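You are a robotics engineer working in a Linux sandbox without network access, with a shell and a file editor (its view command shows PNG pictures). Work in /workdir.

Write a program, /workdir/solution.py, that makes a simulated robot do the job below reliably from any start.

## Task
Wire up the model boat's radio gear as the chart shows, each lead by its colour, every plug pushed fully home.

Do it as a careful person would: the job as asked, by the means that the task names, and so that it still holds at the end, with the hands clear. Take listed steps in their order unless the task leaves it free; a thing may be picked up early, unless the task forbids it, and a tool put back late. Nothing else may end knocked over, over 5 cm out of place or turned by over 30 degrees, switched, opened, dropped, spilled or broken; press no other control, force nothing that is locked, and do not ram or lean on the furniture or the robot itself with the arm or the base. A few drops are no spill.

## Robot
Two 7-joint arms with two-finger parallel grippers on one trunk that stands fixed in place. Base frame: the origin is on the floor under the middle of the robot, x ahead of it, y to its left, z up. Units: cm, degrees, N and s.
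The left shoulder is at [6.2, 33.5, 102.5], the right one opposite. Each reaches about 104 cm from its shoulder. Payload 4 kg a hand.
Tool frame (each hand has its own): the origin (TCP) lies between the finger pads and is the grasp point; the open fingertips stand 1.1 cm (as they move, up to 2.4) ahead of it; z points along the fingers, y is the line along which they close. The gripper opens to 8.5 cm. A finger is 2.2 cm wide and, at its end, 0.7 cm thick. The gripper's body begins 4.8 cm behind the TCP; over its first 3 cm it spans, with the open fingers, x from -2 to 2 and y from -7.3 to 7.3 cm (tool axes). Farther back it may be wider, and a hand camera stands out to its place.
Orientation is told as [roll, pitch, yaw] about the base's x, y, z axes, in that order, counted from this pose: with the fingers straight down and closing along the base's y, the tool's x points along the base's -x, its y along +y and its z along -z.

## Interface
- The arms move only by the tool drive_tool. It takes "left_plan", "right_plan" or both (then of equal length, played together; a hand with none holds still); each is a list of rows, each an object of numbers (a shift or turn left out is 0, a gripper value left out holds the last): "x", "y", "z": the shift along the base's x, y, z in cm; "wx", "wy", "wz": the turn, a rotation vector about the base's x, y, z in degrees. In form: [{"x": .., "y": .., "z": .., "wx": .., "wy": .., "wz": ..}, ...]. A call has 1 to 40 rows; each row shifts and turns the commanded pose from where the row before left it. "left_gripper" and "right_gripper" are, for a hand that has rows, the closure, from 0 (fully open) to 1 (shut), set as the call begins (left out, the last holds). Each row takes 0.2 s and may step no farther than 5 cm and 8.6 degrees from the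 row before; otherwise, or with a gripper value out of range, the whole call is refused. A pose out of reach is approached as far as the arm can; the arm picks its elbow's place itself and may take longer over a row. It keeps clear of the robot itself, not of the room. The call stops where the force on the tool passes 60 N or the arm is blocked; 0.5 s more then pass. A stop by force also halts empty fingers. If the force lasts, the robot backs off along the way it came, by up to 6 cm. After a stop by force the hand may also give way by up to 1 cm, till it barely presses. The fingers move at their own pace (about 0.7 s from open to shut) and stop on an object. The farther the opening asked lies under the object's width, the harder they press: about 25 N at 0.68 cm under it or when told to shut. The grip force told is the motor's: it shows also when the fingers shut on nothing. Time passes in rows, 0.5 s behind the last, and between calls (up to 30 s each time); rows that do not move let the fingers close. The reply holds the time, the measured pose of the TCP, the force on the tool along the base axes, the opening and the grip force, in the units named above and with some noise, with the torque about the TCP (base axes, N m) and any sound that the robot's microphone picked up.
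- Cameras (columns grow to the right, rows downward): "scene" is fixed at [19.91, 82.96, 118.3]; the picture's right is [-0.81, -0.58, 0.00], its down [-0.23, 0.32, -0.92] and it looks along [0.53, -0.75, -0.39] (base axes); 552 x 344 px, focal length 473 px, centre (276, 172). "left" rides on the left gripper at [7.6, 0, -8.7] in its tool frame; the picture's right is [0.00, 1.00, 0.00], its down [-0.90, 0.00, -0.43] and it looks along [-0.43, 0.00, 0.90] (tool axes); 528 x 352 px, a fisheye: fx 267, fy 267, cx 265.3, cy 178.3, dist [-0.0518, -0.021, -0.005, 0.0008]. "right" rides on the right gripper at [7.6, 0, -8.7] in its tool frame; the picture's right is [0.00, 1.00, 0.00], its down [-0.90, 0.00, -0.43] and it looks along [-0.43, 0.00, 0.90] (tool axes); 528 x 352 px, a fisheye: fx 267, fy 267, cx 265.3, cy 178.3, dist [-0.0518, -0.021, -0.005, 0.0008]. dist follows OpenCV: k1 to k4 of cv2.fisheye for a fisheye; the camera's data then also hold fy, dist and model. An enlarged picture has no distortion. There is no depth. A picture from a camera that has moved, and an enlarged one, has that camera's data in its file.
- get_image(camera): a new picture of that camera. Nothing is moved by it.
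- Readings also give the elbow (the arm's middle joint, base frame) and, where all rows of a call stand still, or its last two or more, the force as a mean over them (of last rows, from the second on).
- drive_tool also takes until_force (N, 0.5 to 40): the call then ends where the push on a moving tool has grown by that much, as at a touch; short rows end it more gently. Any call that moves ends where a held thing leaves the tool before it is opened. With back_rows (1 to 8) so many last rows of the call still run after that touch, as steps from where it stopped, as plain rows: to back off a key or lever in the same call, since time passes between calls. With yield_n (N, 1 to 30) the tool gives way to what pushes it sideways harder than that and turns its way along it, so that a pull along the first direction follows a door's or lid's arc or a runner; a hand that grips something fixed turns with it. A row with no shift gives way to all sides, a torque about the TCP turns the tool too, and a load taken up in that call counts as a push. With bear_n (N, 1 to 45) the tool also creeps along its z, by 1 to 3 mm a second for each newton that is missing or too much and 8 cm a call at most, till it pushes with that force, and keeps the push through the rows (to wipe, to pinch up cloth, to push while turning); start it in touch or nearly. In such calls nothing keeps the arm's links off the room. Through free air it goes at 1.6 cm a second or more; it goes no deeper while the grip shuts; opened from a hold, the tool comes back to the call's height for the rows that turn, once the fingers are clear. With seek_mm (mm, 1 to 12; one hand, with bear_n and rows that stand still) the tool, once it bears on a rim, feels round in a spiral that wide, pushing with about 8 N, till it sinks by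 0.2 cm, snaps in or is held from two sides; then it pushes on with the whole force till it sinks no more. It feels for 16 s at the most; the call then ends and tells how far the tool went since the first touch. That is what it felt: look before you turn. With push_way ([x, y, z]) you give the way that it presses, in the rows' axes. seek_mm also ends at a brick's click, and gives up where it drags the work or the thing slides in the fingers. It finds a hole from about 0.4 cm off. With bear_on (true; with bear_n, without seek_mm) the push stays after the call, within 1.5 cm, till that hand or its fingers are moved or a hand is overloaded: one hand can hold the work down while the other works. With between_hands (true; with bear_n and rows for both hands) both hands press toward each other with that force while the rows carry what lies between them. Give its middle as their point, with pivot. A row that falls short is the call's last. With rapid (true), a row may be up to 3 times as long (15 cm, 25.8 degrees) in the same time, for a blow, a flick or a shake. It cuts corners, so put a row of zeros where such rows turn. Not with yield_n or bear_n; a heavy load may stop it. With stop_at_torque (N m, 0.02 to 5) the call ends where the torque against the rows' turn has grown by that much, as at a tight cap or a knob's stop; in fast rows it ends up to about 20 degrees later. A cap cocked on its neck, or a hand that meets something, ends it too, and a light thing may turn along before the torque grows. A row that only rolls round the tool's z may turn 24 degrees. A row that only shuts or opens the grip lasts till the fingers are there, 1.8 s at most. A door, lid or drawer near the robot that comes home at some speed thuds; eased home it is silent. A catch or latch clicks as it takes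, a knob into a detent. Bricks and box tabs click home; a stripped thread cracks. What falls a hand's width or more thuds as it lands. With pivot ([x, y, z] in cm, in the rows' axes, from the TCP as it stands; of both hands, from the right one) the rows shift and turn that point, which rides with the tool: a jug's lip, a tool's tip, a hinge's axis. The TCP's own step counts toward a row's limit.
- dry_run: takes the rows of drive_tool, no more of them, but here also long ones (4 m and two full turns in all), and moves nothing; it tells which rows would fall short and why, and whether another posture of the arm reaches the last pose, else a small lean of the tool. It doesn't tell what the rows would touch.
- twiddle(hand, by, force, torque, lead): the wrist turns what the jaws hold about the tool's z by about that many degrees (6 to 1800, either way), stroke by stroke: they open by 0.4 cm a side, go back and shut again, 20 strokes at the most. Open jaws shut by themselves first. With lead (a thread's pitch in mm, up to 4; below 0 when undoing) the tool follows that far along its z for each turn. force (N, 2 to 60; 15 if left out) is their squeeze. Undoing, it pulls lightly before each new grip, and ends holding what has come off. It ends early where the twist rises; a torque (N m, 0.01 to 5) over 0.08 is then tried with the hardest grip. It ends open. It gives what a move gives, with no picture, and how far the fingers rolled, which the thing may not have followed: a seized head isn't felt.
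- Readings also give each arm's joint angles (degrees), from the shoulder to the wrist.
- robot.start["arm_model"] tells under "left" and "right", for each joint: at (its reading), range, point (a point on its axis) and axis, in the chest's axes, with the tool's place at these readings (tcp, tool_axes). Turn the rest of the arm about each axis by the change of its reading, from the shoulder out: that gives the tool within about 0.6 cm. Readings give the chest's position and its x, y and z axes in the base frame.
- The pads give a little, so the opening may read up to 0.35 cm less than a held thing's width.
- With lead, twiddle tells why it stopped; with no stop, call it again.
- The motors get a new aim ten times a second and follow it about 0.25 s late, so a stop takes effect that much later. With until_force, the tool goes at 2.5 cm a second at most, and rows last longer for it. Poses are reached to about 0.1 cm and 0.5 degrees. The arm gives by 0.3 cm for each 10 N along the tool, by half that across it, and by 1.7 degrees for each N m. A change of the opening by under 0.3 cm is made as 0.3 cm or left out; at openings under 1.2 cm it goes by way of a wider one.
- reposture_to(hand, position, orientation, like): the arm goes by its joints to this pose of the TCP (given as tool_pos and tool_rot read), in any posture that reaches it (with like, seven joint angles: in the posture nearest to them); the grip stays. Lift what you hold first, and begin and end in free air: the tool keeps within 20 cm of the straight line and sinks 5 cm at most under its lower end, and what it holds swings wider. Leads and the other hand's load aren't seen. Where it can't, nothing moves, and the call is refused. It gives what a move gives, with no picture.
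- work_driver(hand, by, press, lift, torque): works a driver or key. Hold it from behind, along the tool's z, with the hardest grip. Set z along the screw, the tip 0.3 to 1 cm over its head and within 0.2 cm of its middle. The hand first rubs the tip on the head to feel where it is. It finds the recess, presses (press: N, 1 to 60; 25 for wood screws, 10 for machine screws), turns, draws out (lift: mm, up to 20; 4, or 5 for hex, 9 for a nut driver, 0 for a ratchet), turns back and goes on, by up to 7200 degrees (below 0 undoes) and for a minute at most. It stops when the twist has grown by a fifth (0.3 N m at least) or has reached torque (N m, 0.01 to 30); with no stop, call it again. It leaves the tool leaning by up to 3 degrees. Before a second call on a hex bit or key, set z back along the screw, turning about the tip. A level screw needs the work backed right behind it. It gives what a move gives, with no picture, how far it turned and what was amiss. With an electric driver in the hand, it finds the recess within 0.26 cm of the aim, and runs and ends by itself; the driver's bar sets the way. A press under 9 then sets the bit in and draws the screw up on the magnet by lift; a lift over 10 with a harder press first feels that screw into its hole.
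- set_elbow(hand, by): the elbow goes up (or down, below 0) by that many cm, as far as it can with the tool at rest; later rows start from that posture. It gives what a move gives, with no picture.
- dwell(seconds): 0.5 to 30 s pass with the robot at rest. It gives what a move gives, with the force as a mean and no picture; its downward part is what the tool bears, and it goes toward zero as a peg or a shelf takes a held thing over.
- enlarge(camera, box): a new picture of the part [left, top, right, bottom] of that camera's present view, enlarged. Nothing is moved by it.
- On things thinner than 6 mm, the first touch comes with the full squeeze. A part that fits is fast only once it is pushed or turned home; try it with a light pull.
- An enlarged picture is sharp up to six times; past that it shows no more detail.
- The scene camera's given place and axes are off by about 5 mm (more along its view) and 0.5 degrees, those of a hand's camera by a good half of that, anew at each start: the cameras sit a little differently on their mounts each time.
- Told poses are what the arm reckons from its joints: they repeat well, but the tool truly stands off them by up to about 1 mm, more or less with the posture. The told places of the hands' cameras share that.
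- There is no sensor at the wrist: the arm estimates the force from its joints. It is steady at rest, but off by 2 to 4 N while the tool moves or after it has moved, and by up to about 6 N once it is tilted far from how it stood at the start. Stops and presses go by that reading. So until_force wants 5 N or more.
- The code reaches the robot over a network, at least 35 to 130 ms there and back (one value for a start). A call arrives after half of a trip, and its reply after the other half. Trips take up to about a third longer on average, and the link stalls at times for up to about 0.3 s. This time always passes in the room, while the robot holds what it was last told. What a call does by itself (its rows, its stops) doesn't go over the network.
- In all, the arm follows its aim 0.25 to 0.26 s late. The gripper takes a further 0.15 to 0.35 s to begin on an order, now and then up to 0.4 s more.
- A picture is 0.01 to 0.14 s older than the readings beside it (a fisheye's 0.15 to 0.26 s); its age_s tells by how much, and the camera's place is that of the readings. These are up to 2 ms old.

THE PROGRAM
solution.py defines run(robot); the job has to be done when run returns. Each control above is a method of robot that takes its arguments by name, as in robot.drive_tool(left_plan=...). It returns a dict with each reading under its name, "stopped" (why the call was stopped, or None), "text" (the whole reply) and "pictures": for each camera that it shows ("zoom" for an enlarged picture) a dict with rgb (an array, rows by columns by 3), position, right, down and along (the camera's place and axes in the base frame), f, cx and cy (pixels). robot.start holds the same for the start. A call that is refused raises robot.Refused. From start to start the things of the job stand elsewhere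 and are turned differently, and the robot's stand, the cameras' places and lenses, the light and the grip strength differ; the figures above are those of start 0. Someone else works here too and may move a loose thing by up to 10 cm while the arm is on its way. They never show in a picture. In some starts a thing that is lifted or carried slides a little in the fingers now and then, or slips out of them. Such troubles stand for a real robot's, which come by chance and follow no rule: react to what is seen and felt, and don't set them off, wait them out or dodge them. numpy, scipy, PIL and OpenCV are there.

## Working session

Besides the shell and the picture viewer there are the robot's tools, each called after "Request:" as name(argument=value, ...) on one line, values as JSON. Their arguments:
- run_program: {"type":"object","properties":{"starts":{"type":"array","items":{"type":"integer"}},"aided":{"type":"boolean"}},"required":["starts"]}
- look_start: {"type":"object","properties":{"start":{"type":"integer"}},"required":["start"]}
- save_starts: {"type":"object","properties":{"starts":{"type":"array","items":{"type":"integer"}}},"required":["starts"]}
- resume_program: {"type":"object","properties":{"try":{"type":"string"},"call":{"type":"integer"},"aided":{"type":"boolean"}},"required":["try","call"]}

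Start 0 reads:
clock: 0.0
left_tool_pos: [50.04, 40.04, 106.16]
left_tool_rot: [-0.1, 0.0, 0.0]
left_force: [0.0, 0.0, 0.0]
left_wrist_torque: [0.0, 0.0, 0.0]
left_finger_gap: 8.5
left_finger_force: 0.1
left_joint angles: [19.1, 21.4, 42.3, 81.8, -14.4, 82.3, -156.9]
left_elbow: [21.1, 28.51, 141.5]
right_tool_pos: [37.3, -4.78, 108.97]
right_tool_rot: [0.0, 0.0, 0.0]
right_force: [0.0, 0.0, 0.0]
right_wrist_torque: [0.0, 0.0, 0.0]
right_finger_gap: 8.5
right_finger_force: 0.1
right_joint angles: [34.8, 15.4, -9.7, 80.6, 2.6, 84.2, 135.6]
right_elbow: [15.4, -27.08, 143.09]
chest position: [0.01, 0.02, 102.49]
chest axes: [[1.0, -0.0004, 0.0], [0.0004, 1.0, 0.0], [0.0, 0.0, 1.0]]
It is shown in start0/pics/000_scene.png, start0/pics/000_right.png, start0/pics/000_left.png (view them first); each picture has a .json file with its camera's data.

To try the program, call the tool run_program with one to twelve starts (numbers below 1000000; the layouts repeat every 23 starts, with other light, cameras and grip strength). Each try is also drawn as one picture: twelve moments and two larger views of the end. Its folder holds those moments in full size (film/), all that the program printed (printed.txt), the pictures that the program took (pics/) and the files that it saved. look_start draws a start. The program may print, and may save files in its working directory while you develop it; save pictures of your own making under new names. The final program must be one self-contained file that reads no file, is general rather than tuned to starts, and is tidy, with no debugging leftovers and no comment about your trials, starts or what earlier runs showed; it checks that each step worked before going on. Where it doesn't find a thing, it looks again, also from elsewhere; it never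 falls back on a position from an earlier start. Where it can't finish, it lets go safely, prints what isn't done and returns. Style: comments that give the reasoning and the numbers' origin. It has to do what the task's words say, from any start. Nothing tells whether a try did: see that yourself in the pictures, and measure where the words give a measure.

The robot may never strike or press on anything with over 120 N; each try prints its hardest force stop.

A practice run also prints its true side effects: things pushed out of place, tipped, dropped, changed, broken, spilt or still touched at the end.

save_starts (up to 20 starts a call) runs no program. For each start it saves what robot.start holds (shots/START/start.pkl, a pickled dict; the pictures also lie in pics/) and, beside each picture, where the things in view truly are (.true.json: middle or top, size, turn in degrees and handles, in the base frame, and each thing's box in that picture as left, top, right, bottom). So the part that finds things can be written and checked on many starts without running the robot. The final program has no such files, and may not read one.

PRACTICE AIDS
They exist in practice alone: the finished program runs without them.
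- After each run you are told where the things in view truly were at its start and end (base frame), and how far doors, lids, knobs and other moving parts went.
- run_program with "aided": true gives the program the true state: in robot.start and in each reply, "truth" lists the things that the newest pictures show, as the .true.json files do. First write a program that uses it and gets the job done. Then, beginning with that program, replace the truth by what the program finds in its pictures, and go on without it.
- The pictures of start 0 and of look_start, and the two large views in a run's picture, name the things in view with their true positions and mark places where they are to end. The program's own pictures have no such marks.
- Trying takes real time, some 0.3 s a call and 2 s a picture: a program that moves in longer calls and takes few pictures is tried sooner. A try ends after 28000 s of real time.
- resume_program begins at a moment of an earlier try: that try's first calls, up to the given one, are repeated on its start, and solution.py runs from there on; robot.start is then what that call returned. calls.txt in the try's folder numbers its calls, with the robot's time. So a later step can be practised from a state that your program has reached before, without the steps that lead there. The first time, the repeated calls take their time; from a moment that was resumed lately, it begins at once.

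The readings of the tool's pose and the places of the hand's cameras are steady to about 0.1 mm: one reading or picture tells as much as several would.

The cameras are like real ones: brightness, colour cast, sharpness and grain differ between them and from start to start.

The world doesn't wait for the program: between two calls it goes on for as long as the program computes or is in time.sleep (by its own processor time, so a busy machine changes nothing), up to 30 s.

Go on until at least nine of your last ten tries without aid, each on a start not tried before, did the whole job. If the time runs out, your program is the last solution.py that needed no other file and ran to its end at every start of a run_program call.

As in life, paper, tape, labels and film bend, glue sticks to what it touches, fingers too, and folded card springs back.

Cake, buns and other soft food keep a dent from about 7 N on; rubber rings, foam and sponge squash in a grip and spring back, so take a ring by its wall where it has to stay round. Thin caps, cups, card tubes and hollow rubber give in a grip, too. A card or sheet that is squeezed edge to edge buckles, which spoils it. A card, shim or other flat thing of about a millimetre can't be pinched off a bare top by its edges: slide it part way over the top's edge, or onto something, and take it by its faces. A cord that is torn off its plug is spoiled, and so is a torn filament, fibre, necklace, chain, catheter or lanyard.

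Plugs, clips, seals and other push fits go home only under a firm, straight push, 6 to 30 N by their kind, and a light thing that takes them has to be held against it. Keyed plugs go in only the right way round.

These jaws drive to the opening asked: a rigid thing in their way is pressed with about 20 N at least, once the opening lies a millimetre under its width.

```bash
cd /workdir; ls -laR . | head -50; for f in start0/pics/*.json; do echo $f; cat $f; echo; done; nproc; free -g; python3 -c "import cv2, scipy, numpy; print(cv2.__version__, scipy.__version__, numpy.__version__)"
```

```text
.:
total 16
drwxr-xr-x  4 agent agent 4096 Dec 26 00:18 .
drwxr-xr-x 22 root  root  4096 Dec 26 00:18 ..
drwxr-xr-x  2 agent agent 4096 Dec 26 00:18 pics
drwxr-xr-x  3 agent agent 4096 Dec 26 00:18 start0

./pics:
total 8
drwxr-xr-x 2 agent agent 4096 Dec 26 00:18 .
drwxr-xr-x 4 agent agent 4096 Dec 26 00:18 ..

./start0:
total 12
drwxr-xr-x 3 agent agent 4096 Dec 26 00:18 .
drwxr-xr-x 4 agent agent 4096 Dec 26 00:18 ..
drwxr-xr-x 2 agent agent 4096 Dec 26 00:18 pics

./start0/pics:
total 804
drwxr-xr-x 2 agent agent   4096 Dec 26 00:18 .
drwxr-xr-x 3 agent agent   4096 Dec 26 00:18 ..
-rw-r--r-- 1 agent agent    270 Jan  1  1970 000_left.json
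-rw-r--r-- 1 agent agent 269261 Jan  1  1970 000_left.png
-rw-r--r-- 1 agent agent    271 Jan  1  1970 000_right.json
-rw-r--r-- 1 agent agent 235336 Jan  1  1970 000_right.png
-rw-r--r-- 1 agent agent    194 Jan  1  1970 000_scene.json
-rw-r--r-- 1 agent agent 290876 Jan  1  1970 000_scene.png
start0/pics/000_left.json
{"position": [42.54, 40.04, 114.93], "right": [0.0005, 1.0, -0.0017], "down": [0.9033, 0.0003, 0.4291], "along": [0.4291, -0.0017, -0.9033], "f": 267.0, "cx": 265.3, "cy": 178.3, "fy": 267.0, "dist": [-0.0518, -0.021, -0.005, 0.0008], "model": "fisheye", "age_s": 0.223}
start0/pics/000_right.json
{"position": [29.72, -4.91, 117.62], "right": [0.0006, 1.0, -0.0002], "down": [0.9032, -0.0005, 0.4293], "along": [0.4293, -0.0004, -0.9032], "f": 267.0, "cx": 265.3, "cy": 178.3, "fy": 267.0, "dist": [-0.0518, -0.021, -0.005, 0.0008], "model": "fisheye", "age_s": 0.237}
start0/pics/000_scene.json
{"position": [19.91, 82.96, 118.3], "right": [-0.8139, -0.581, 0.0], "down": [-0.2283, 0.3198, -0.9196], "along": [0.5343, -0.7484, -0.393], "f": 472.6, "cx": 276.0, "cy": 172.0, "age_s": 0.034}
2
               total        used        free      shared  buff/cache   available
Mem:               3           0           3           0           0           3
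Swap:              0           0           0
4.12.0 1.16.1 2.3.5
```

View /workdir/start0/pics/000_scene.png

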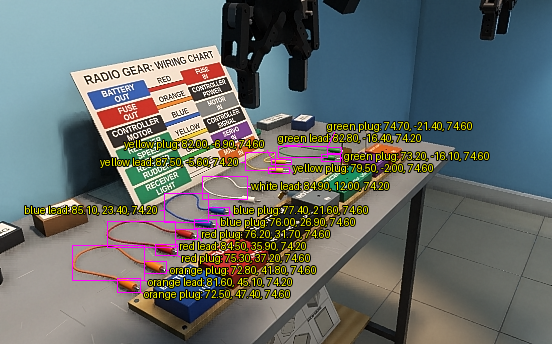

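View /workdir/start0/pics/000_right.png

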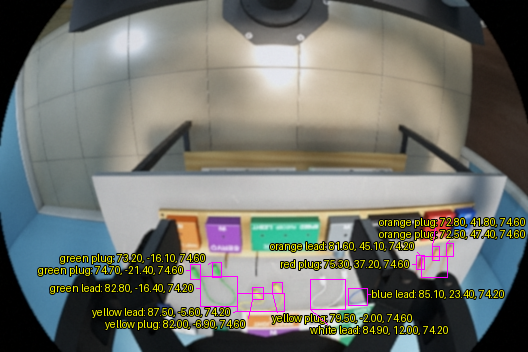

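View /workdir/start0/pics/000_left.png

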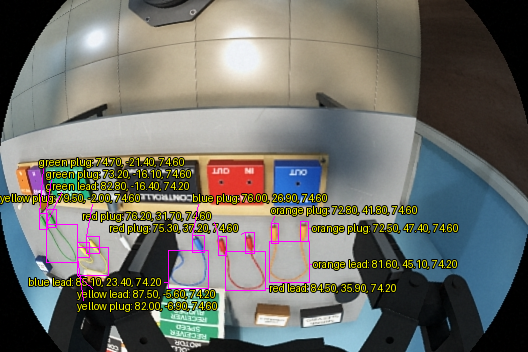

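Request:
save_starts(starts=[0,1,2,3,4,5,6,7,8,9,10,11])

```text
shots/0: start.pkl, pics/000_scene.true.json, pics/000_right.true.json, pics/000_left.true.json
shots/1: start.pkl, pics/000_scene.true.json, pics/000_right.true.json, pics/000_left.true.json
shots/2: start.pkl, pics/000_scene.true.json, pics/000_right.true.json, pics/000_left.true.json
shots/3: start.pkl, pics/000_scene.true.json, pics/000_right.true.json, pics/000_left.true.json
shots/4: start.pkl, pics/000_scene.true.json, pics/000_right.true.json, pics/000_left.true.json
shots/5: start.pkl, pics/000_scene.true.json, pics/000_right.true.json, pics/000_left.true.json
shots/6: start.pkl, pics/000_scene.true.json, pics/000_right.true.json, pics/000_left.true.json
shots/7: start.pkl, pics/000_scene.true.json, pics/000_right.true.json, pics/000_left.true.json
shots/8: start.pkl, pics/000_scene.true.json, pics/000_right.true.json, pics/000_left.true.json
shots/9: start.pkl, pics/000_scene.true.json, pics/000_right.true.json, pics/000_left.true.json
shots/10: start.pkl, pics/000_scene.true.json, pics/000_right.true.json, pics/000_left.true.json
shots/11: start.pkl, pics/000_scene.true.json, pics/000_right.true.json, pics/000_left.true.json
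```

Request:
save_starts(starts=[12,13,14,15,16,17,18,19,20,21,22])

```text
shots/12: start.pkl, pics/000_scene.true.json, pics/000_right.true.json, pics/000_left.true.json
shots/13: start.pkl, pics/000_scene.true.json, pics/000_right.true.json, pics/000_left.true.json
shots/14: start.pkl, pics/000_scene.true.json, pics/000_right.true.json, pics/000_left.true.json
shots/15: start.pkl, pics/000_scene.true.json, pics/000_right.true.json, pics/000_left.true.json
shots/16: start.pkl, pics/000_scene.true.json, pics/000_right.true.json, pics/000_left.true.json
shots/17: start.pkl, pics/000_scene.true.json, pics/000_right.true.json, pics/000_left.true.json
shots/18: start.pkl, pics/000_scene.true.json, pics/000_right.true.json, pics/000_left.true.json
shots/19: start.pkl, pics/000_scene.true.json, pics/000_right.true.json, pics/000_left.true.json
shots/20: start.pkl, pics/000_scene.true.json, pics/000_right.true.json, pics/000_left.true.json
shots/21: start.pkl, pics/000_scene.true.json, pics/000_right.true.json, pics/000_left.true.json
shots/22: start.pkl, pics/000_scene.true.json, pics/000_right.true.json, pics/000_left.true.json
```

```bash
cd /workdir; ls shots/0 shots/0/pics; cat shots/0/pics/000_scene.true.json; echo; python3 -c "
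import pickle
d=pickle.load(open('shots/0/start.pkl','rb'))
for k,v in d.items():
    if k=='pictures':
        for c,p in v.items(): print(c,{a:(b if a!='rgb' else b.shape) for a,b in p.items()})
    else: print(k,v)
"
```

```text
shots/0:
pics
start.pkl

shots/0/pics:
000_left.json
000_left.png
000_left.true.json
000_right.json
000_right.png
000_right.true.json
000_scene.json
000_scene.png
000_scene.true.json
{"time_s": 0.0, "things": [{"name": "red lead", "centre": [84.5, 35.9, 74.2], "corners": [[78.2, 32.1, 74.6], [89.3, 34.2, 74.2], [88.4, 39.5, 74.2], [77.3, 37.5, 74.6]], "top_z": 74.6, "box": [107, 221, 175, 247]}, {"name": "red plug", "centre": [75.3, 37.2, 74.6], "size": [1.3, 1.3, 4.6], "yaw": -81.0, "tilt": 90, "foot_top_z": [74.0, 75.3], "box": [155, 244, 177, 255]}, {"name": "red plug", "centre": [76.2, 31.7, 74.6], "size": [1.3, 1.3, 4.6], "yaw": -81.0, "tilt": 90, "foot_top_z": [74.0, 75.3], "box": [175, 229, 197, 239]}, {"name": "orange lead", "centre": [81.6, 45.1, 74.2], "corners": [[74.9, 42.0, 74.6], [86.0, 42.7, 74.2], [85.4, 48.3, 74.2], [74.6, 47.5, 74.6]], "top_z": 74.6, "box": [72, 245, 144, 280]}, {"name": "orange plug", "centre": [72.5, 47.4, 74.6], "size": [1.3, 1.3, 4.6], "yaw": -87.0, "tilt": 90, "foot_top_z": [74.0, 75.3], "box": [117, 278, 140, 292]}, {"name": "orange plug", "centre": [72.8, 41.8, 74.6], "size": [1.3, 1.3, 4.6], "yaw": -87.0, "tilt": 90, "foot_top_z": [74.0, 75.3], "box": [144, 261, 166, 273]}, {"name": "blue lead", "centre": [85.1, 23.4, 74.2], "corners": [[88.4, 18.6, 74.2], [89.6, 23.5, 74.2], [78.0, 27.4, 74.6], [79.4, 22.1, 74.6]], "top_z": 74.6, "box": [164, 193, 208, 222]}, {"name": "blue plug", "centre": [76.0, 26.9, 74.6], "size": [1.3, 1.3, 4.6], "yaw": -75.0, "tilt": 90, "foot_top_z": [73.9, 75.3], "box": [194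, 219, 216, 228]}, {"name": "blue plug", "centre": [77.4, 21.6, 74.6], "size": [1.3, 1.3, 4.6], "yaw": -75.0, "tilt": 90, "foot_top_z": [74.0, 75.3], "box": [208, 207, 229, 215]}, {"name": "yellow lead", "centre": [87.5, -5.6, 74.2], "corners": [[87.6, -11.7, 74.2], [90.3, -10.0, 74.2], [86.4, -0.5, 74.2], [81.5, -0.9, 74.6]], "top_z": 74.6, "box": [245, 152, 275, 170]}, {"name": "yellow plug", "centre": [79.5, -2.0, 74.6], "size": [1.3, 1.3, 5.0], "yaw": -63.0, "tilt": 90, "foot_top_z": [74.0, 75.3], "box": [268, 167, 289, 173]}, {"name": "yellow plug", "centre": [82.0, -6.9, 74.6], "size": [1.3, 1.3, 5.0], "yaw": -63.0, "tilt": 90, "foot_top_z": [74.0, 75.3], "box": [271, 159, 291, 164]}, {"name": "green lead", "centre": [82.8, -16.4, 74.2], "corners": [[76.9, -20.9, 74.6], [87.8, -17.6, 74.2], [86.8, -13.1, 74.2], [75.5, -15.5, 74.6]], "top_z": 74.6, "box": [278, 146, 327, 157]}, {"name": "green plug", "centre": [73.2, -16.1, 74.6], "size": [1.3, 1.3, 5.0], "yaw": -75.0, "tilt": 90, "foot_top_z": [74.0, 75.3], "box": [321, 154, 340, 161]}, {"name": "green plug", "centre": [74.7, -21.4, 74.6], "size": [1.3, 1.3, 5.0], "yaw": -75.0, "tilt": 90, "foot_top_z": [74.0, 75.3], "box": [327, 147, 341, 153]}, {"name": "white lead", "centre": [84.9, 12.0, 74.2], "corners": [[88.6, 7.9, 74.2], [89.8, 12.8, 74.2], [77.5, 15.0, 74.6], [79.2, 9.8, 74.6]], "top_z": 74.6, "box": [202, 176, 247, 199]}]}
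stopped None
text clock: 0.0
left_tool_pos: [50.04, 40.04, 106.16]
left_tool_rot: [-0.1, 0.0, 0.0]
left_force: [0.0, 0.0, 0.0]
left_wrist_torque: [0.0, 0.0, 0.0]
left_finger_gap: 8.5
left_finger_force: 0.1
left_joint angles: [19.1, 21.4, 42.3, 81.8, -14.4, 82.3, -156.9]
left_elbow: [21.1, 28.51, 141.5]
right_tool_pos: [37.3, -4.78, 108.97]
right_tool_rot: [0.0, 0.0, 0.0]
right_force: [0.0, 0.0, 0.0]
right_wrist_torque: [0.0, 0.0, 0.0]
right_finger_gap: 8.5
right_finger_force: 0.1
right_joint angles: [34.8, 15.4, -9.7, 80.6, 2.6, 84.2, 135.6]
right_elbow: [15.4, -27.08, 143.09]
chest position: [0.01, 0.02, 102.49]
chest axes: [[1.0, -0.0004, 0.0], [0.0004, 1.0, 0.0], [0.0, 0.0, 1.0]]
clock 0.0
left_tool_pos [50.04, 40.04, 106.16]
left_tool_rot [-0.1, 0.0, 0.0]
left_force [0.0, 0.0, 0.0]
left_wrist_torque [0.0, 0.0, 0.0]
left_finger_gap 8.5
left_finger_force 0.1
left_joint angles [19.1, 21.4, 42.3, 81.8, -14.4, 82.3, -156.9]
left_elbow [21.1, 28.51, 141.5]
right_tool_pos [37.3, -4.78, 108.97]
right_tool_rot [0.0, 0.0, 0.0]
right_force [0.0, 0.0, 0.0]
right_wrist_torque [0.0, 0.0, 0.0]
right_finger_gap 8.5
right_finger_force 0.1
right_joint angles [34.8, 15.4, -9.7, 80.6, 2.6, 84.2, 135.6]
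right_elbow [15.4, -27.08, 143.09]
chest position [0.01, 0.02, 102.49]
chest axes [[1.0, -0.0004, 0.0], [0.0004, 1.0, 0.0], [0.0, 0.0, 1.0]]
scene {'position': array([ 19.91,  82.96, 118.3 ]), 'right': array([-0.8139, -0.581 ,  0.    ]), 'down': array([-0.2283,  0.3198, -0.9196]), 'along': array([ 0.5343, -0.7484, -0.393 ]), 'f': 472.6, 'cx': 276.0, 'cy': 172.0, 'age_s': 0.034, 'rgb': (344, 552, 3)}
right {'position': array([ 29.72,  -4.91, 117.62]), 'right': array([ 6.e-04,  1.e+00, -2.e-04]), 'down': array([ 9.032e-01, -5.000e-04,  4.293e-01]), 'along': array([ 4.293e-01, -4.000e-04, -9.032e-01]), 'f': 267.0, 'cx': 265.3, 'cy': 178.3, 'fy': 267.0, 'dist': array([-0.0518, -0.021 , -0.005 ,  0.0008]), 'model': 'fisheye', 'age_s': 0.237, 'rgb': (352, 528, 3)}
left {'position': array([ 42.54,  40.04, 114.93]), 'right': array([ 5.0e-04,  1.0e+00, -1.7e-03]), 'down': array([9.033e-01, 3.000e-04, 4.291e-01]), 'along': array([ 0.4291, -0.0017, -0.9033]), 'f': 267.0, 'cx': 265.3, 'cy': 178.3, 'fy': 267.0, 'dist': array([-0.0518, -0.021 , -0.005 ,  0.0008]), 'model': 'fisheye', 'age_s': 0.223, 'rgb': (352, 528, 3)}
arm_model {'left': {'at': [19.14, 21.42, 42.32, 81.77, -14.42, 82.32, -156.89], 'range': [[-175.0, 175.0], [-126.0, 126.0], [-175.0, 175.0], [2.0, 145.0], [-175.0, 175.0], [-117.0, 117.0], [-175.0, 175.0]], 'point': [[6.0, 33.0, -12.84], [6.18, 33.51, 0.0], [13.64, 31.59, 19.58], [21.13, 28.49, 39.01], [40.35, 36.02, 36.06], [50.01, 40.13, 34.64], [50.02, 40.1, 17.9]], 'axis': [[0.0, 0.0, -1.0], [0.3279, 0.9447, 0.0], [0.3451, -0.1198, 0.9309], [-0.3496, 0.9041, 0.2459], [0.9115, 0.3889, -0.134], [-0.3926, 0.9197, -0.0009], [0.0, -0.001, -1.0]], 'slides': [False, False, False, False, False, False, False], 'tcp': [50.02, 40.08, 3.69], 'tool_axes': [[-1.0, 0.0, 0.0], [0.0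, 1.0, -0.001], [0.0, -0.001, -1.0]]}, 'right': {'at': [34.77, 15.42, -9.71, 80.63, 2.59, 84.16, 135.6], 'range': [[-175.0, 175.0], [-126.0, 126.0], [-175.0, 175.0], [2.0, 145.0], [-175.0, 175.0], [-117.0, 117.0], [-175.0, 175.0]], 'point': [[6.0, -33.0, -12.84], [6.31, -33.44, 0.0], [11.26, -30.78, 20.28], [15.42, -27.13, 40.59], [29.79, -12.17, 38.5], [37.31, -4.78, 37.43], [37.3, -4.77, 20.68]], 'axis': [[0.0, 0.0, 1.0], [-0.5702, 0.8215, 0.0], [-0.2184, -0.1516, -0.964], [-0.6956, 0.717, 0.0448], [-0.7109, -0.696, 0.1015], [-0.6996, 0.7145, -0.0002], [-0.0002, 0.0, 1.0]], 'slides': [False, False, False, False, False, False, False], 'tcp': [37.3, -4.77, 6.48], 'tool_axes': [[-1.0, 0.0001, -0.0002], [0.0001, 1.0, 0.0], [0.0002, 0.0, -1.0]]}}
```

```bash
cd /workdir; mkdir -p v; cat > mont.py <<'E'
import pickle, numpy as np, cv2, sys
def load(i): return pickle.load(open(f'shots/{i}/start.pkl','rb'))
if __name__=='__main__':
  for cam in ['scene','left','right']:
    for g in range(4):
        ims=[]
        for i in range(g*6,g*6+6):
            im=load(min(i,22))['pictures'][cam]['rgb'].copy()
            cv2.putText(im,str(i),(5,20),0,0.7,(255,255,0),2)
            ims.append(im)
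        M=np.vstack([np.hstack(ims[:3]),np.hstack(ims[3:])])
        cv2.imwrite(f'v/{cam}{g}.png',M[:,:,::-1])
  im=load(0)['pictures']['scene']['rgb']
  cv2.imwrite('v/s0.png',cv2.resize(im,None,fx=3,fy=3,interpolation=cv2.INTER_CUBIC)[:,:,::-1])
E
python3 mont.py
```

```text
(no output)
```

View /workdir/v/s0.png

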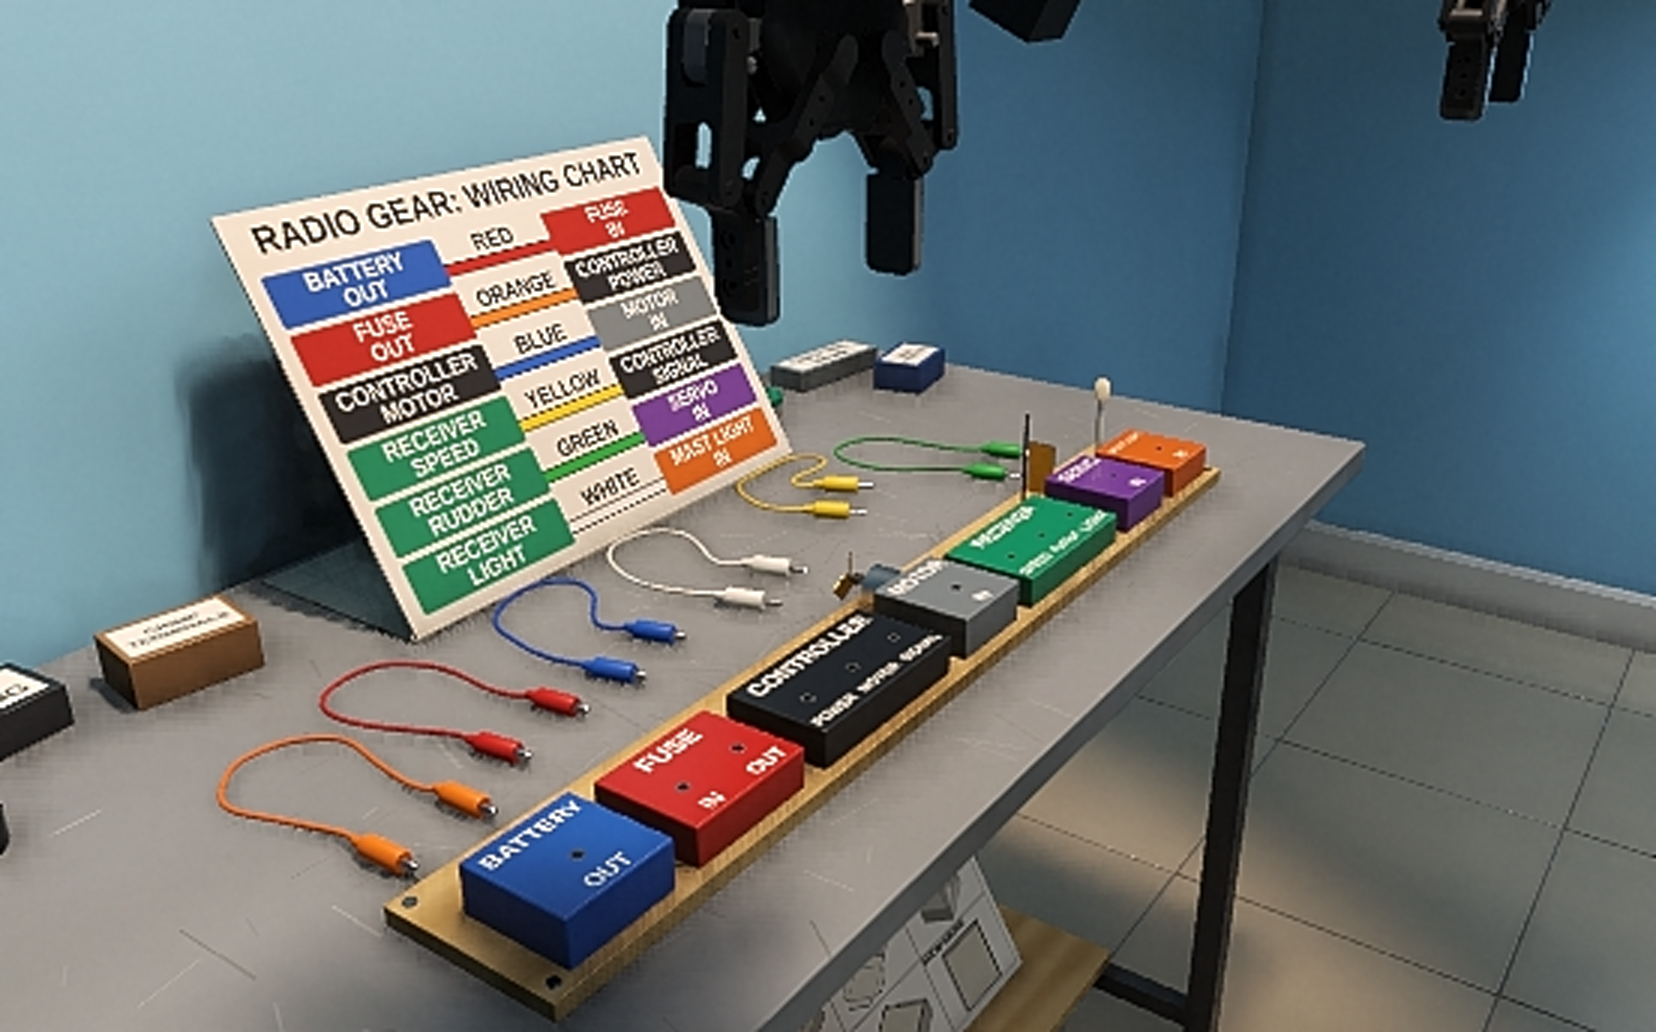

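View /workdir/v/scene0.png

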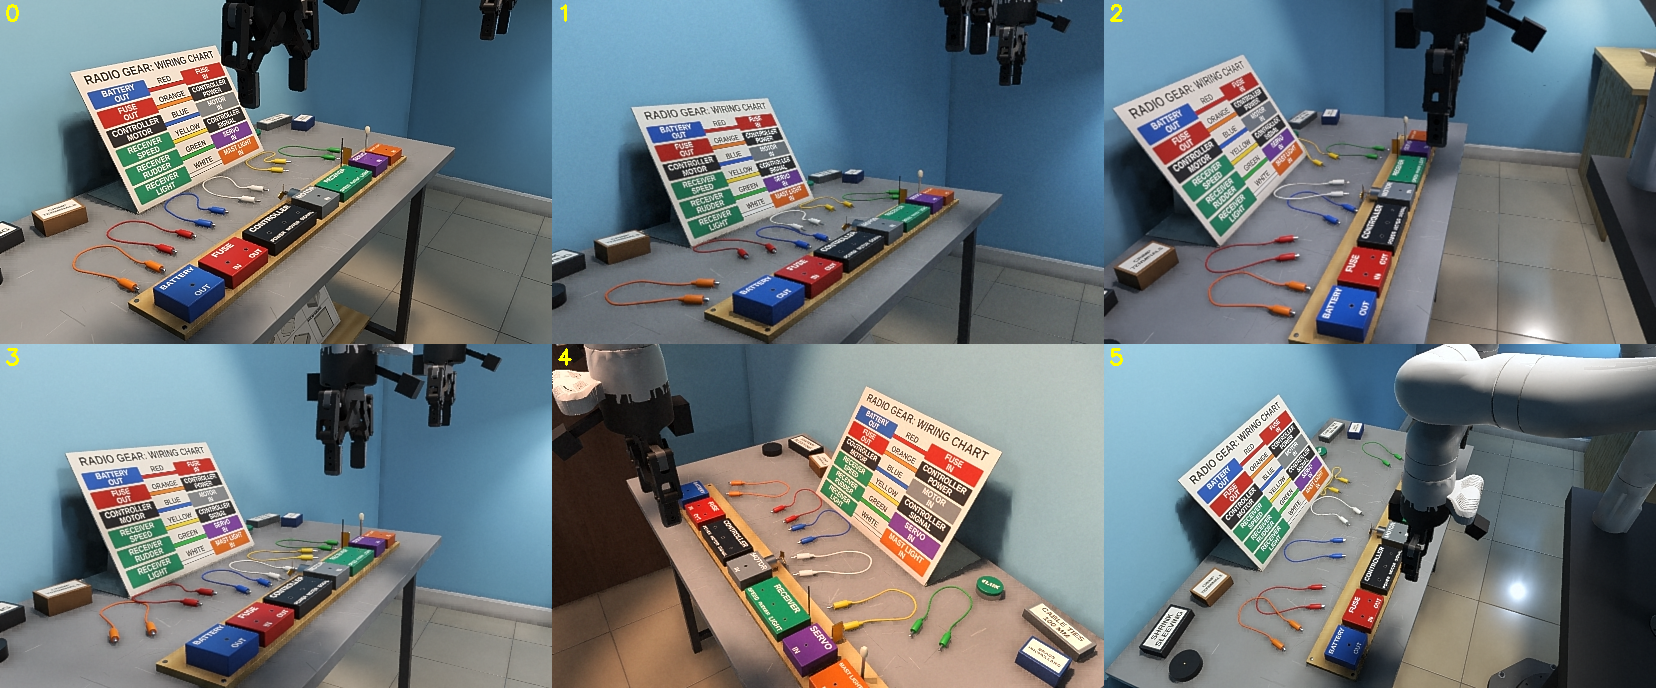

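View /workdir/v/scene1.png

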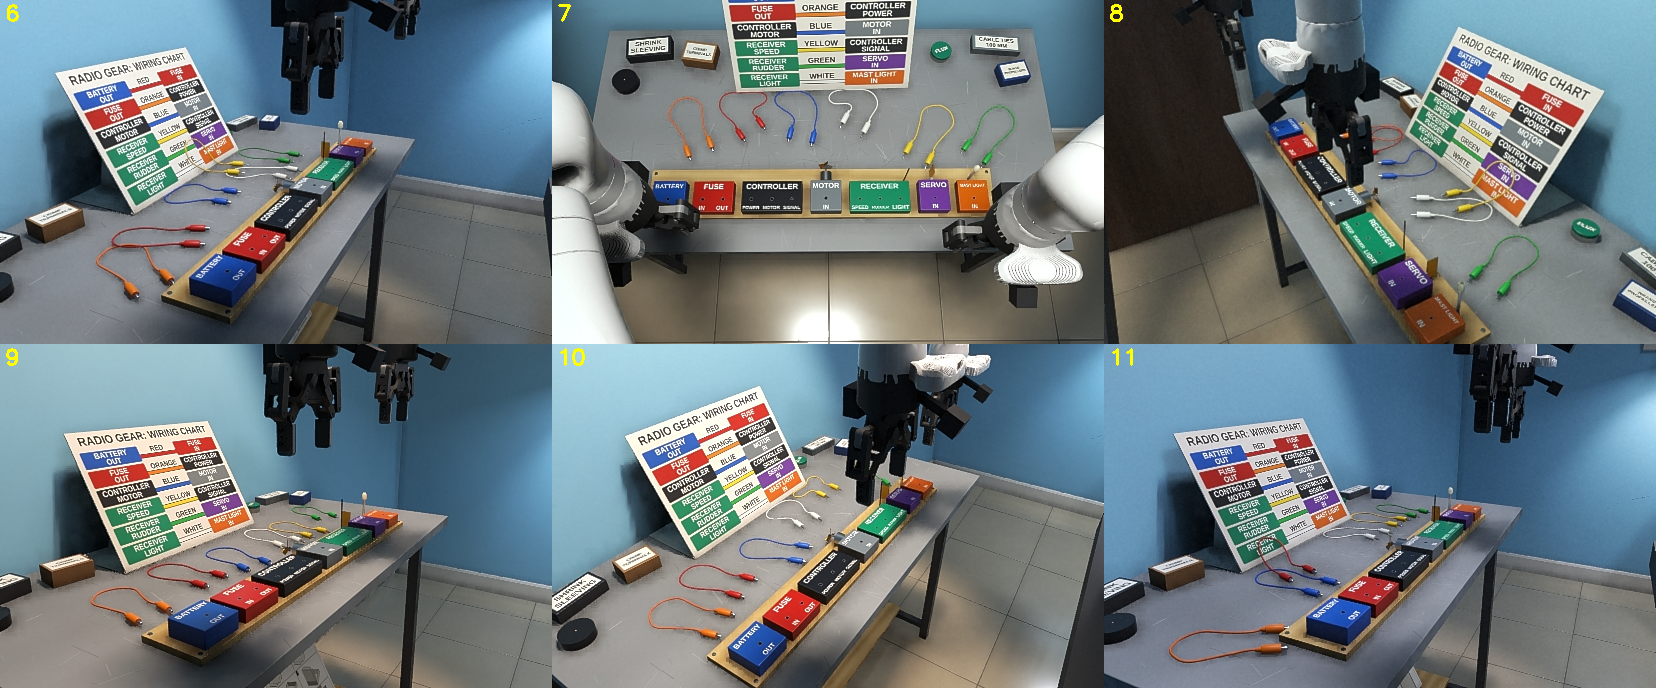

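View /workdir/v/scene2.png

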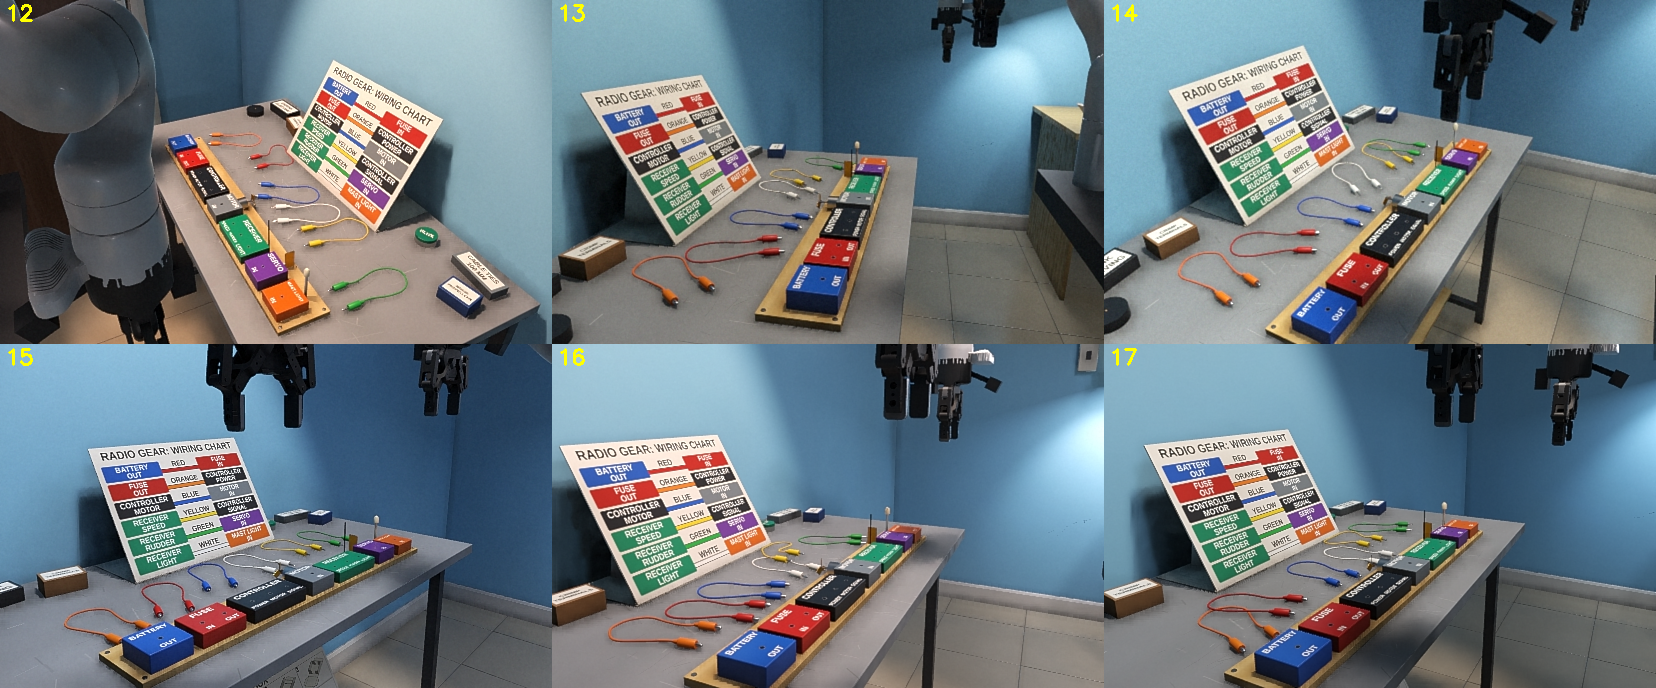

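View /workdir/v/scene3.png

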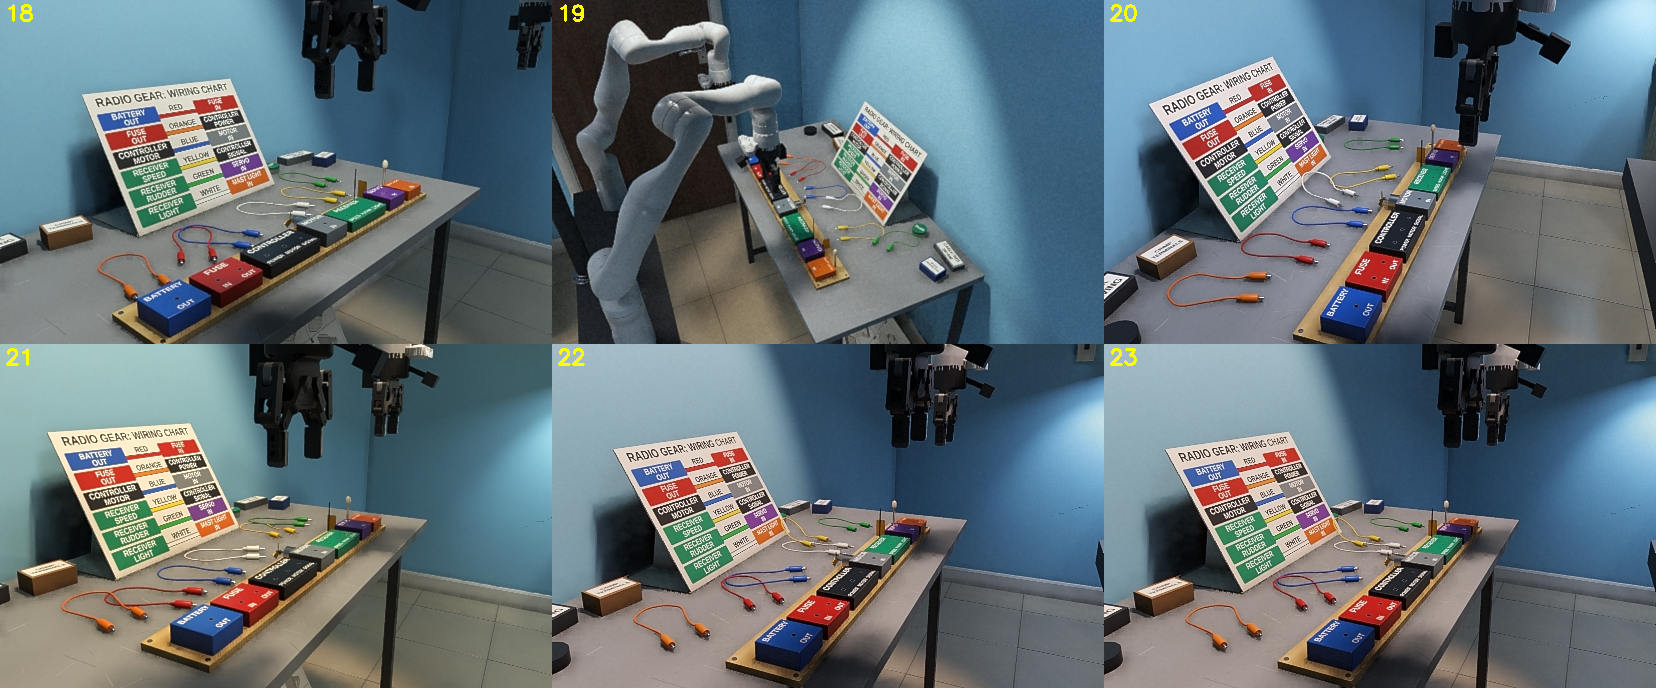

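```bash
cd /workdir; cat > tr.py <<'E'
import json,pickle
for i in range(23):
    d=pickle.load(open(f'shots/{i}/start.pkl','rb'))
    seen={}
    for c in ['scene','left','right']:
        for t in json.load(open(f'shots/{i}/pics/000_{c}.true.json'))['things']:
            seen[(t['name'],tuple(t['centre']))]=t
    print(i,d['left_tool_pos'],d['left_tool_rot'],d['right_tool_pos'],d['right_tool_rot'],d['chest position'], d['pictures']['scene']['position'])
    s=''
    for k,t in sorted(seen.items()):
        if 'plug' in k[0]: s+=f" {k[0][:3]}({t['centre'][0]:.0f},{t['centre'][1]:.0f},{t['centre'][2]:.1f};{t['yaw']:.0f},{t['size'][2]})"
        elif 'lead' not in k[0]: s+=f" [{k}]"
    print('  ',s)
E
python3 tr.py
```

```text
0 [50.04, 40.04, 106.16] [-0.1, 0.0, 0.0] [37.3, -4.78, 108.97] [0.0, 0.0, 0.0] [0.01, 0.02, 102.49] [ 19.91  82.96 118.3 ]
    blu(76,27,74.6;-75,4.6) blu(77,22,74.6;-75,4.6) gre(73,-16,74.6;-75,5.0) gre(75,-21,74.6;-75,5.0) ora(72,47,74.6;-87,4.6) ora(73,42,74.6;-87,4.6) red(75,37,74.6;-81,4.6) red(76,32,74.6;-81,4.6) yel(80,-2,74.6;-63,5.0) yel(82,-7,74.6;-63,5.0)
1 [39.53, 23.56, 110.48] [0.0, -0.1, 0.0] [42.79, -16.92, 105.93] [0.1, 0.0, 0.1] [-0.01, 0.01, 102.48] [ 22.11  81.87 107.22]
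    blu(72,6,74.6;-98,4.6) blu(73,11,74.6;-98,4.6) gre(72,-32,74.6;-55,5.0) gre(75,-37,74.6;-55,5.0) ora(73,38,74.6;-61,4.6) ora(76,33,74.6;-61,4.6) red(77,16,74.6;-118,4.6) red(80,21,74.6;-118,4.6) yel(80,-18,74.6;-115,5.0) yel(82,-13,74.6;-115,5.0)
2 [49.71, 21.93, 106.26] [0.0, 0.0, 0.0] [51.21, -26.57, 103.72] [0.0, 0.0, 0.0] [-0.0, -0.01, 102.47] [ 44.72  69.53 124.11]
    blu(71,-5,74.6;-113,4.6) blu(73,0,74.6;-113,4.6) gre(72,-36,74.6;-96,5.0) gre(73,-31,74.6;-95,5.0) ora(72,20,74.6;-92,4.6) ora(72,25,74.6;-92,4.6) red(77,13,74.6;-63,4.6) red(79,8,74.6;-63,4.6) yel(83,-29,74.6;-118,5.0) yel(85,-24,74.6;-118,5.0)
3 [49.92, 21.47, 100.79] [0.0, -0.1, 0.0] [44.43, -11.75, 106.19] [0.0, 0.0, 0.0] [0.0, 0.0, 102.48] [ 25.91  82.47 106.89]
    blu(73,6,74.6;-106,4.6) blu(74,11,74.6;-106,4.6) gre(72,-24,74.6;-83,5.0) gre(73,-29,74.6;-83,5.0) ora(78,32,74.6;-126,4.6) ora(81,37,74.6;-126,4.6) red(79,21,74.6;-81,4.6) red(80,15,74.6;-81,4.6) yel(73,-14,74.6;-64,5.0) yel(75,-19,74.6;-64,5.0)
4 [52.21, 34.69, 106.0] [0.0, 0.0, 0.0] [44.95, -9.67, 108.13] [0.0, 0.0, -0.1] [0.0, 0.0, 102.5] [ 35.53 -62.29 139.9 ]
    blu(78,11,74.6;-97,4.6) blu(78,16,74.6;-97,4.6) gre(81,-22,74.6;-67,5.0) gre(83,-28,74.6;-67,5.0) ora(72,38,74.6;-120,4.6) ora(75,43,74.6;-120,4.6) red(78,25,74.6;-86,4.6) red(79,20,74.6;-86,4.6) yel(71,-16,74.6;-105,5.0) yel(72,-10,74.6;-104,5.0)
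5 [49.71, 21.93, 103.29] [0.0, 0.0, 0.0] [50.21, -20.82, 101.38] [0.0, 0.0, -0.1] [0.0, 0.01, 102.47] [ 42.33  61.85 153.81]
    blu(75,7,74.6;-67,4.6) blu(77,2,74.6;-67,4.6) gre(73,-41,74.6;-118,5.0) gre(76,-36,74.6;-118,5.0) ora(75,29,74.6;-104,4.6) ora(76,34,74.6;-104,4.6) red(73,23,74.6;-66,4.6) red(75,18,74.6;-66,4.6) yel(86,-23,74.6;-98,5.0) yel(86,-17,74.6;-98,5.0)
6 [51.03, 18.8, 102.96] [-0.1, 0.0, 0.0] [48.69, -24.28, 107.52] [0.0, 0.0, -0.2] [-0.01, 0.01, 102.47] [ 29.84  73.06 116.05]
    blu(78,-1,74.6;-81,4.6) blu(79,-6,74.6;-81,4.6) gre(76,-34,74.6;-92,5.0) gre(76,-28,74.6;-92,5.0) ora(71,26,74.6;-116,4.6) ora(74,31,74.6;-116,4.6) red(73,16,74.6;-66,4.6) red(76,11,74.6;-65,4.6) yel(84,-16,74.6;-72,5.0) yel(85,-21,74.6;-72,5.0)
7 [46.8, 35.28, 110.41] [0.0, -0.1, -0.2] [44.29, -12.35, 108.74] [0.0, -0.1, 0.0] [0.0, -0.01, 102.48] [ 30.22  11.15 176.53]
    blu(77,14,74.6;-102,4.6) blu(78,19,74.6;-102,4.6) gre(71,-26,74.6;-128,5.0) gre(74,-22,74.6;-128,5.0) ora(73,43,74.6;-66,4.6) ora(76,38,74.6;-66,4.6) red(78,31,74.6;-56,4.6) red(81,26,74.6;-56,4.6) yel(71,-13,74.6;-119,5.0) yel(74,-8,74.6;-119,5.0)
8 [51.37, 35.93, 100.25] [0.0, 0.0, 0.0] [52.4, -14.31, 103.13] [0.1, 0.0, 0.0] [0.01, 0.0, 102.47] [ 32.35 -59.39 137.69]
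    blu(76,13,74.6;-119,4.6) blu(79,18,74.6;-119,4.6) gre(75,-21,74.6;-72,5.0) gre(76,-26,74.6;-72,5.0) ora(76,33,74.7;-123,4.6) ora(79,38,74.6;-123,4.6) red(77,28,74.6;-86,4.6) red(77,23,74.6;-85,4.6) yel(84,-5,74.6;-101,5.0) yel(85,0,74.6;-101,5.0)
9 [49.27, 22.84, 102.05] [0.0, 0.1, 0.0] [52.0, -15.75, 103.37] [0.2, -0.1, 0.0] [-0.02, 0.0, 102.48] [ 18.99  74.85 108.62]
    blu(72,0,74.6;-106,4.6) blu(73,6,74.6;-106,4.6) gre(76,-40,74.6;-118,5.0) gre(79,-35,74.6;-118,5.0) ora(73,27,74.6;-100,4.6) ora(74,32,74.6;-99,4.6) red(75,17,74.6;-89,4.6) red(75,11,74.6;-89,4.6) yel(72,-25,74.6;-102,5.0) yel(73,-20,74.6;-102,5.0)
10 [46.05, 28.9, 108.77] [0.0, -0.1, -0.1] [53.15, -11.37, 99.91] [0.0, 0.0, -0.1] [-0.0, 0.0, 102.47] [ 24.98  73.92 135.94]
    blu(72,16,74.6;-70,4.6) blu(74,11,74.6;-70,4.6) gre(71,-27,74.6;-119,5.0) gre(74,-22,74.6;-118,5.0) ora(72,41,74.6;-74,4.6) ora(74,36,74.6;-74,4.6) red(76,32,74.6;-77,4.6) red(77,26,74.6;-77,4.6) yel(82,-17,74.6;-98,5.0) yel(83,-11,74.6;-98,5.0)
11 [43.23, 15.65, 106.05] [0.0, 0.0, 0.0] [48.43, -24.92, 99.72] [0.1, -0.1, -0.2] [-0.01, -0.01, 102.49] [ 28.39  79.14 111.29]
    blu(73,10,74.6;-93,4.6) blu(73,16,74.6;-93,4.6) gre(74,-43,74.6;-105,5.0) gre(76,-38,74.6;-105,5.0) ora(68,33,74.6;-57,4.6) ora(71,29,74.6;-57,4.6) red(79,7,74.6;-108,4.6) red(81,13,74.6;-108,4.6) yel(77,-33,74.6;-94,5.0) yel(77,-28,74.6;-96,5.0)
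12 [46.94, 27.44, 100.68] [0.0, 0.0, 0.0] [33.53, -54.36, 106.03] [0.0, -0.1, 0.0] [-0.0, 0.0, 102.47] [ 31.66 -86.53 148.14]
    blu(73,4,74.6;-124,4.6) blu(76,8,74.6;-124,4.6) gre(74,-37,74.6;-91,5.0) gre(74,-32,74.6;-91,5.0) ora(72,35,74.6;-115,4.6) ora(74,40,74.6;-115,4.6) red(79,17,74.6;-94,4.6) red(79,23,74.6;-94,4.6) yel(76,-18,74.6;-100,5.0) yel(77,-12,74.6;-100,5.0)
13 [41.3, 20.17, 109.6] [0.0, 0.0, 0.0] [43.18, -62.39, 103.97] [0.1, 0.0, 0.0] [-0.01, 0.0, 102.48] [ 49.01  89.56 109.76]
    blu(72,5,74.6;-98,4.6) blu(72,10,74.6;-98,4.6) gre(69,-38,74.6;-121,5.0) gre(72,-33,74.6;-121,5.0) ora(79,34,74.6;-126,4.6) ora(82,38,74.6;-126,4.6) red(73,22,74.6;-68,4.6) red(75,17,74.6;-68,4.6) yel(75,-21,74.6;-128,5.0) yel(78,-17,74.6;-128,5.0)
14 [47.52, 26.33, 108.37] [0.0, 0.0, 0.0] [45.21, -59.64, 104.23] [0.0, 0.0, 0.0] [-0.01, 0.01, 102.47] [ 28.93  82.19 128.28]
    blu(72,15,74.6;-86,4.6) blu(73,9,74.6;-86,4.6) gre(75,-21,74.6;-86,5.0) gre(75,-26,74.6;-83,5.0) ora(78,38,74.6;-99,4.6) ora(79,43,74.6;-99,4.6) red(75,27,74.6;-60,4.6) red(78,22,74.6;-60,4.6) yel(74,-16,74.6;-115,5.0) yel(77,-11,74.6;-116,5.0)
15 [45.49, 29.75, 108.19] [0.0, -0.1, 0.0] [43.96, -13.49, 108.88] [0.0, -0.1, -0.2] [-0.0, 0.01, 102.49] [  9.45  69.02 109.63]
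    blu(75,8,74.6;-115,4.6) blu(78,13,74.6;-115,4.6) gre(75,-34,74.6;-92,5.0) gre(76,-28,74.6;-92,5.0) ora(71,36,74.6;-82,4.6) ora(72,31,74.6;-82,4.6) red(73,21,74.6;-114,4.6) red(75,26,74.6;-113,4.6) yel(77,-22,74.6;-94,5.0) yel(77,-16,74.6;-94,5.0)
16 [44.98, 30.55, 106.78] [0.0, -0.1, 0.0] [50.09, -21.07, 101.56] [0.0, 0.0, -0.1] [0.01, 0.0, 102.47] [ 31.86  79.76 106.39]
    blu(73,13,74.6;-73,4.6) blu(75,8,74.6;-68,4.6) gre(72,-25,74.6;-72,5.0) gre(74,-30,74.6;-72,5.0) ora(75,33,74.6;-81,4.6) ora(76,28,74.6;-81,4.6) red(72,23,74.6;-79,4.6) red(73,17,74.6;-72,4.6) yel(82,-11,74.6;-92,5.0) yel(82,-6,74.6;-92,5.0)
17 [46.89, 27.43, 106.52] [0.0, -0.1, 0.0] [37.43, -3.86, 101.61] [0.0, 0.0, 0.0] [-0.02, 0.0, 102.49] [ 26.26  86.4  109.2 ]
    blu(72,13,74.6;-101,4.6) blu(74,18,74.6;-101,4.6) gre(77,-20,74.6;-69,5.0) gre(79,-25,74.6;-69,5.0) ora(71,39,74.6;-110,4.6) ora(73,44,74.6;-110,4.6) red(74,33,74.6;-73,4.6) red(75,28,74.6;-74,4.6) yel(79,-10,74.6;-97,5.0) yel(80,-5,74.6;-97,5.0)
18 [45.7, 29.46, 106.2] [0.0, -0.1, 0.0] [46.74, -57.3, 104.5] [0.0, 0.0, -0.1] [0.01, -0.02, 102.48] [ 13.48  79.36 112.55]
    blu(71,22,74.7;-67,4.6) blu(73,17,74.7;-70,4.6) gre(81,-16,74.6;-87,5.0) gre(81,-22,74.6;-87,5.0) ora(71,40,74.6;-101,4.6) ora(72,45,74.6;-101,4.6) red(72,29,74.7;-123,4.6) red(76,33,74.6;-125,4.6) yel(72,-8,74.6;-78,5.0) yel(73,-14,74.6;-78,5.0)
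19 [51.38, 34.01, 100.67] [0.0, 0.1, -0.1] [53.06, -11.88, 99.78] [0.1, 0.0, 0.0] [0.02, 0.01, 102.47] [  20.39 -125.04  188.09]
    blu(73,6,74.6;-110,4.6) blu(75,11,74.6;-109,4.6) gre(84,-26,74.6;-60,5.0) gre(86,-31,74.6;-60,5.0) ora(72,31,74.6;-128,4.6) ora(75,35,74.6;-127,4.6) red(73,22,74.6;-71,4.6) red(74,17,74.6;-73,4.6) yel(74,-20,74.6;-107,5.0) yel(76,-15,74.6;-107,5.0)
20 [47.01, 27.2, 105.44] [-0.1, 0.0, -0.1] [51.77, -16.56, 100.32] [0.1, 0.0, -0.2] [0.0, 0.01, 102.48] [ 39.6   82.81 125.58]
    blu(72,9,74.6;-80,4.6) blu(73,4,74.6;-80,4.6) gre(77,-32,74.6;-74,5.0) gre(78,-37,74.6;-74,5.0) ora(79,36,74.6;-70,4.6) ora(81,30,74.6;-71,4.6) red(76,23,74.6;-88,4.6) red(76,18,74.6;-88,4.6) yel(72,-14,74.6;-53,5.0) yel(75,-18,74.6;-53,5.0)
21 [49.29, 38.75, 101.03] [0.0, -0.1, -0.1] [53.13, -11.33, 100.98] [0.0, 0.0, 0.0] [-0.01, 0.0, 102.48] [ 26.21  87.17 106.81]
    blu(72,21,74.6;-78,4.6) blu(73,15,74.6;-78,4.6) gre(78,-23,74.6;-74,5.0) gre(79,-28,74.6;-73,5.0) ora(76,38,74.7;-104,4.6) ora(77,44,74.6;-103,4.6) red(72,32,74.6;-70,4.6) red(74,27,74.6;-71,4.6) yel(77,-16,74.6;-106,5.0) yel(79,-10,74.6;-108,5.0)
22 [48.16, 25.07, 105.16] [0.1, 0.1, -0.2] [51.55, -17.42, 101.02] [-0.1, -0.2, -0.2] [0.01, 0.01, 102.48] [ 32.53  86.58 110.3 ]
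    blu(73,9,74.6;-57,4.6) blu(77,5,74.6;-57,4.6) gre(75,-33,74.6;-111,5.0) gre(77,-28,74.6;-111,5.0) ora(78,34,74.6;-116,4.6) ora(80,39,74.6;-116,4.6) red(73,19,74.7;-125,4.6) red(76,23,74.7;-124,4.6) yel(80,-17,74.6;-109,5.0) yel(82,-11,74.6;-108,5.0)
```

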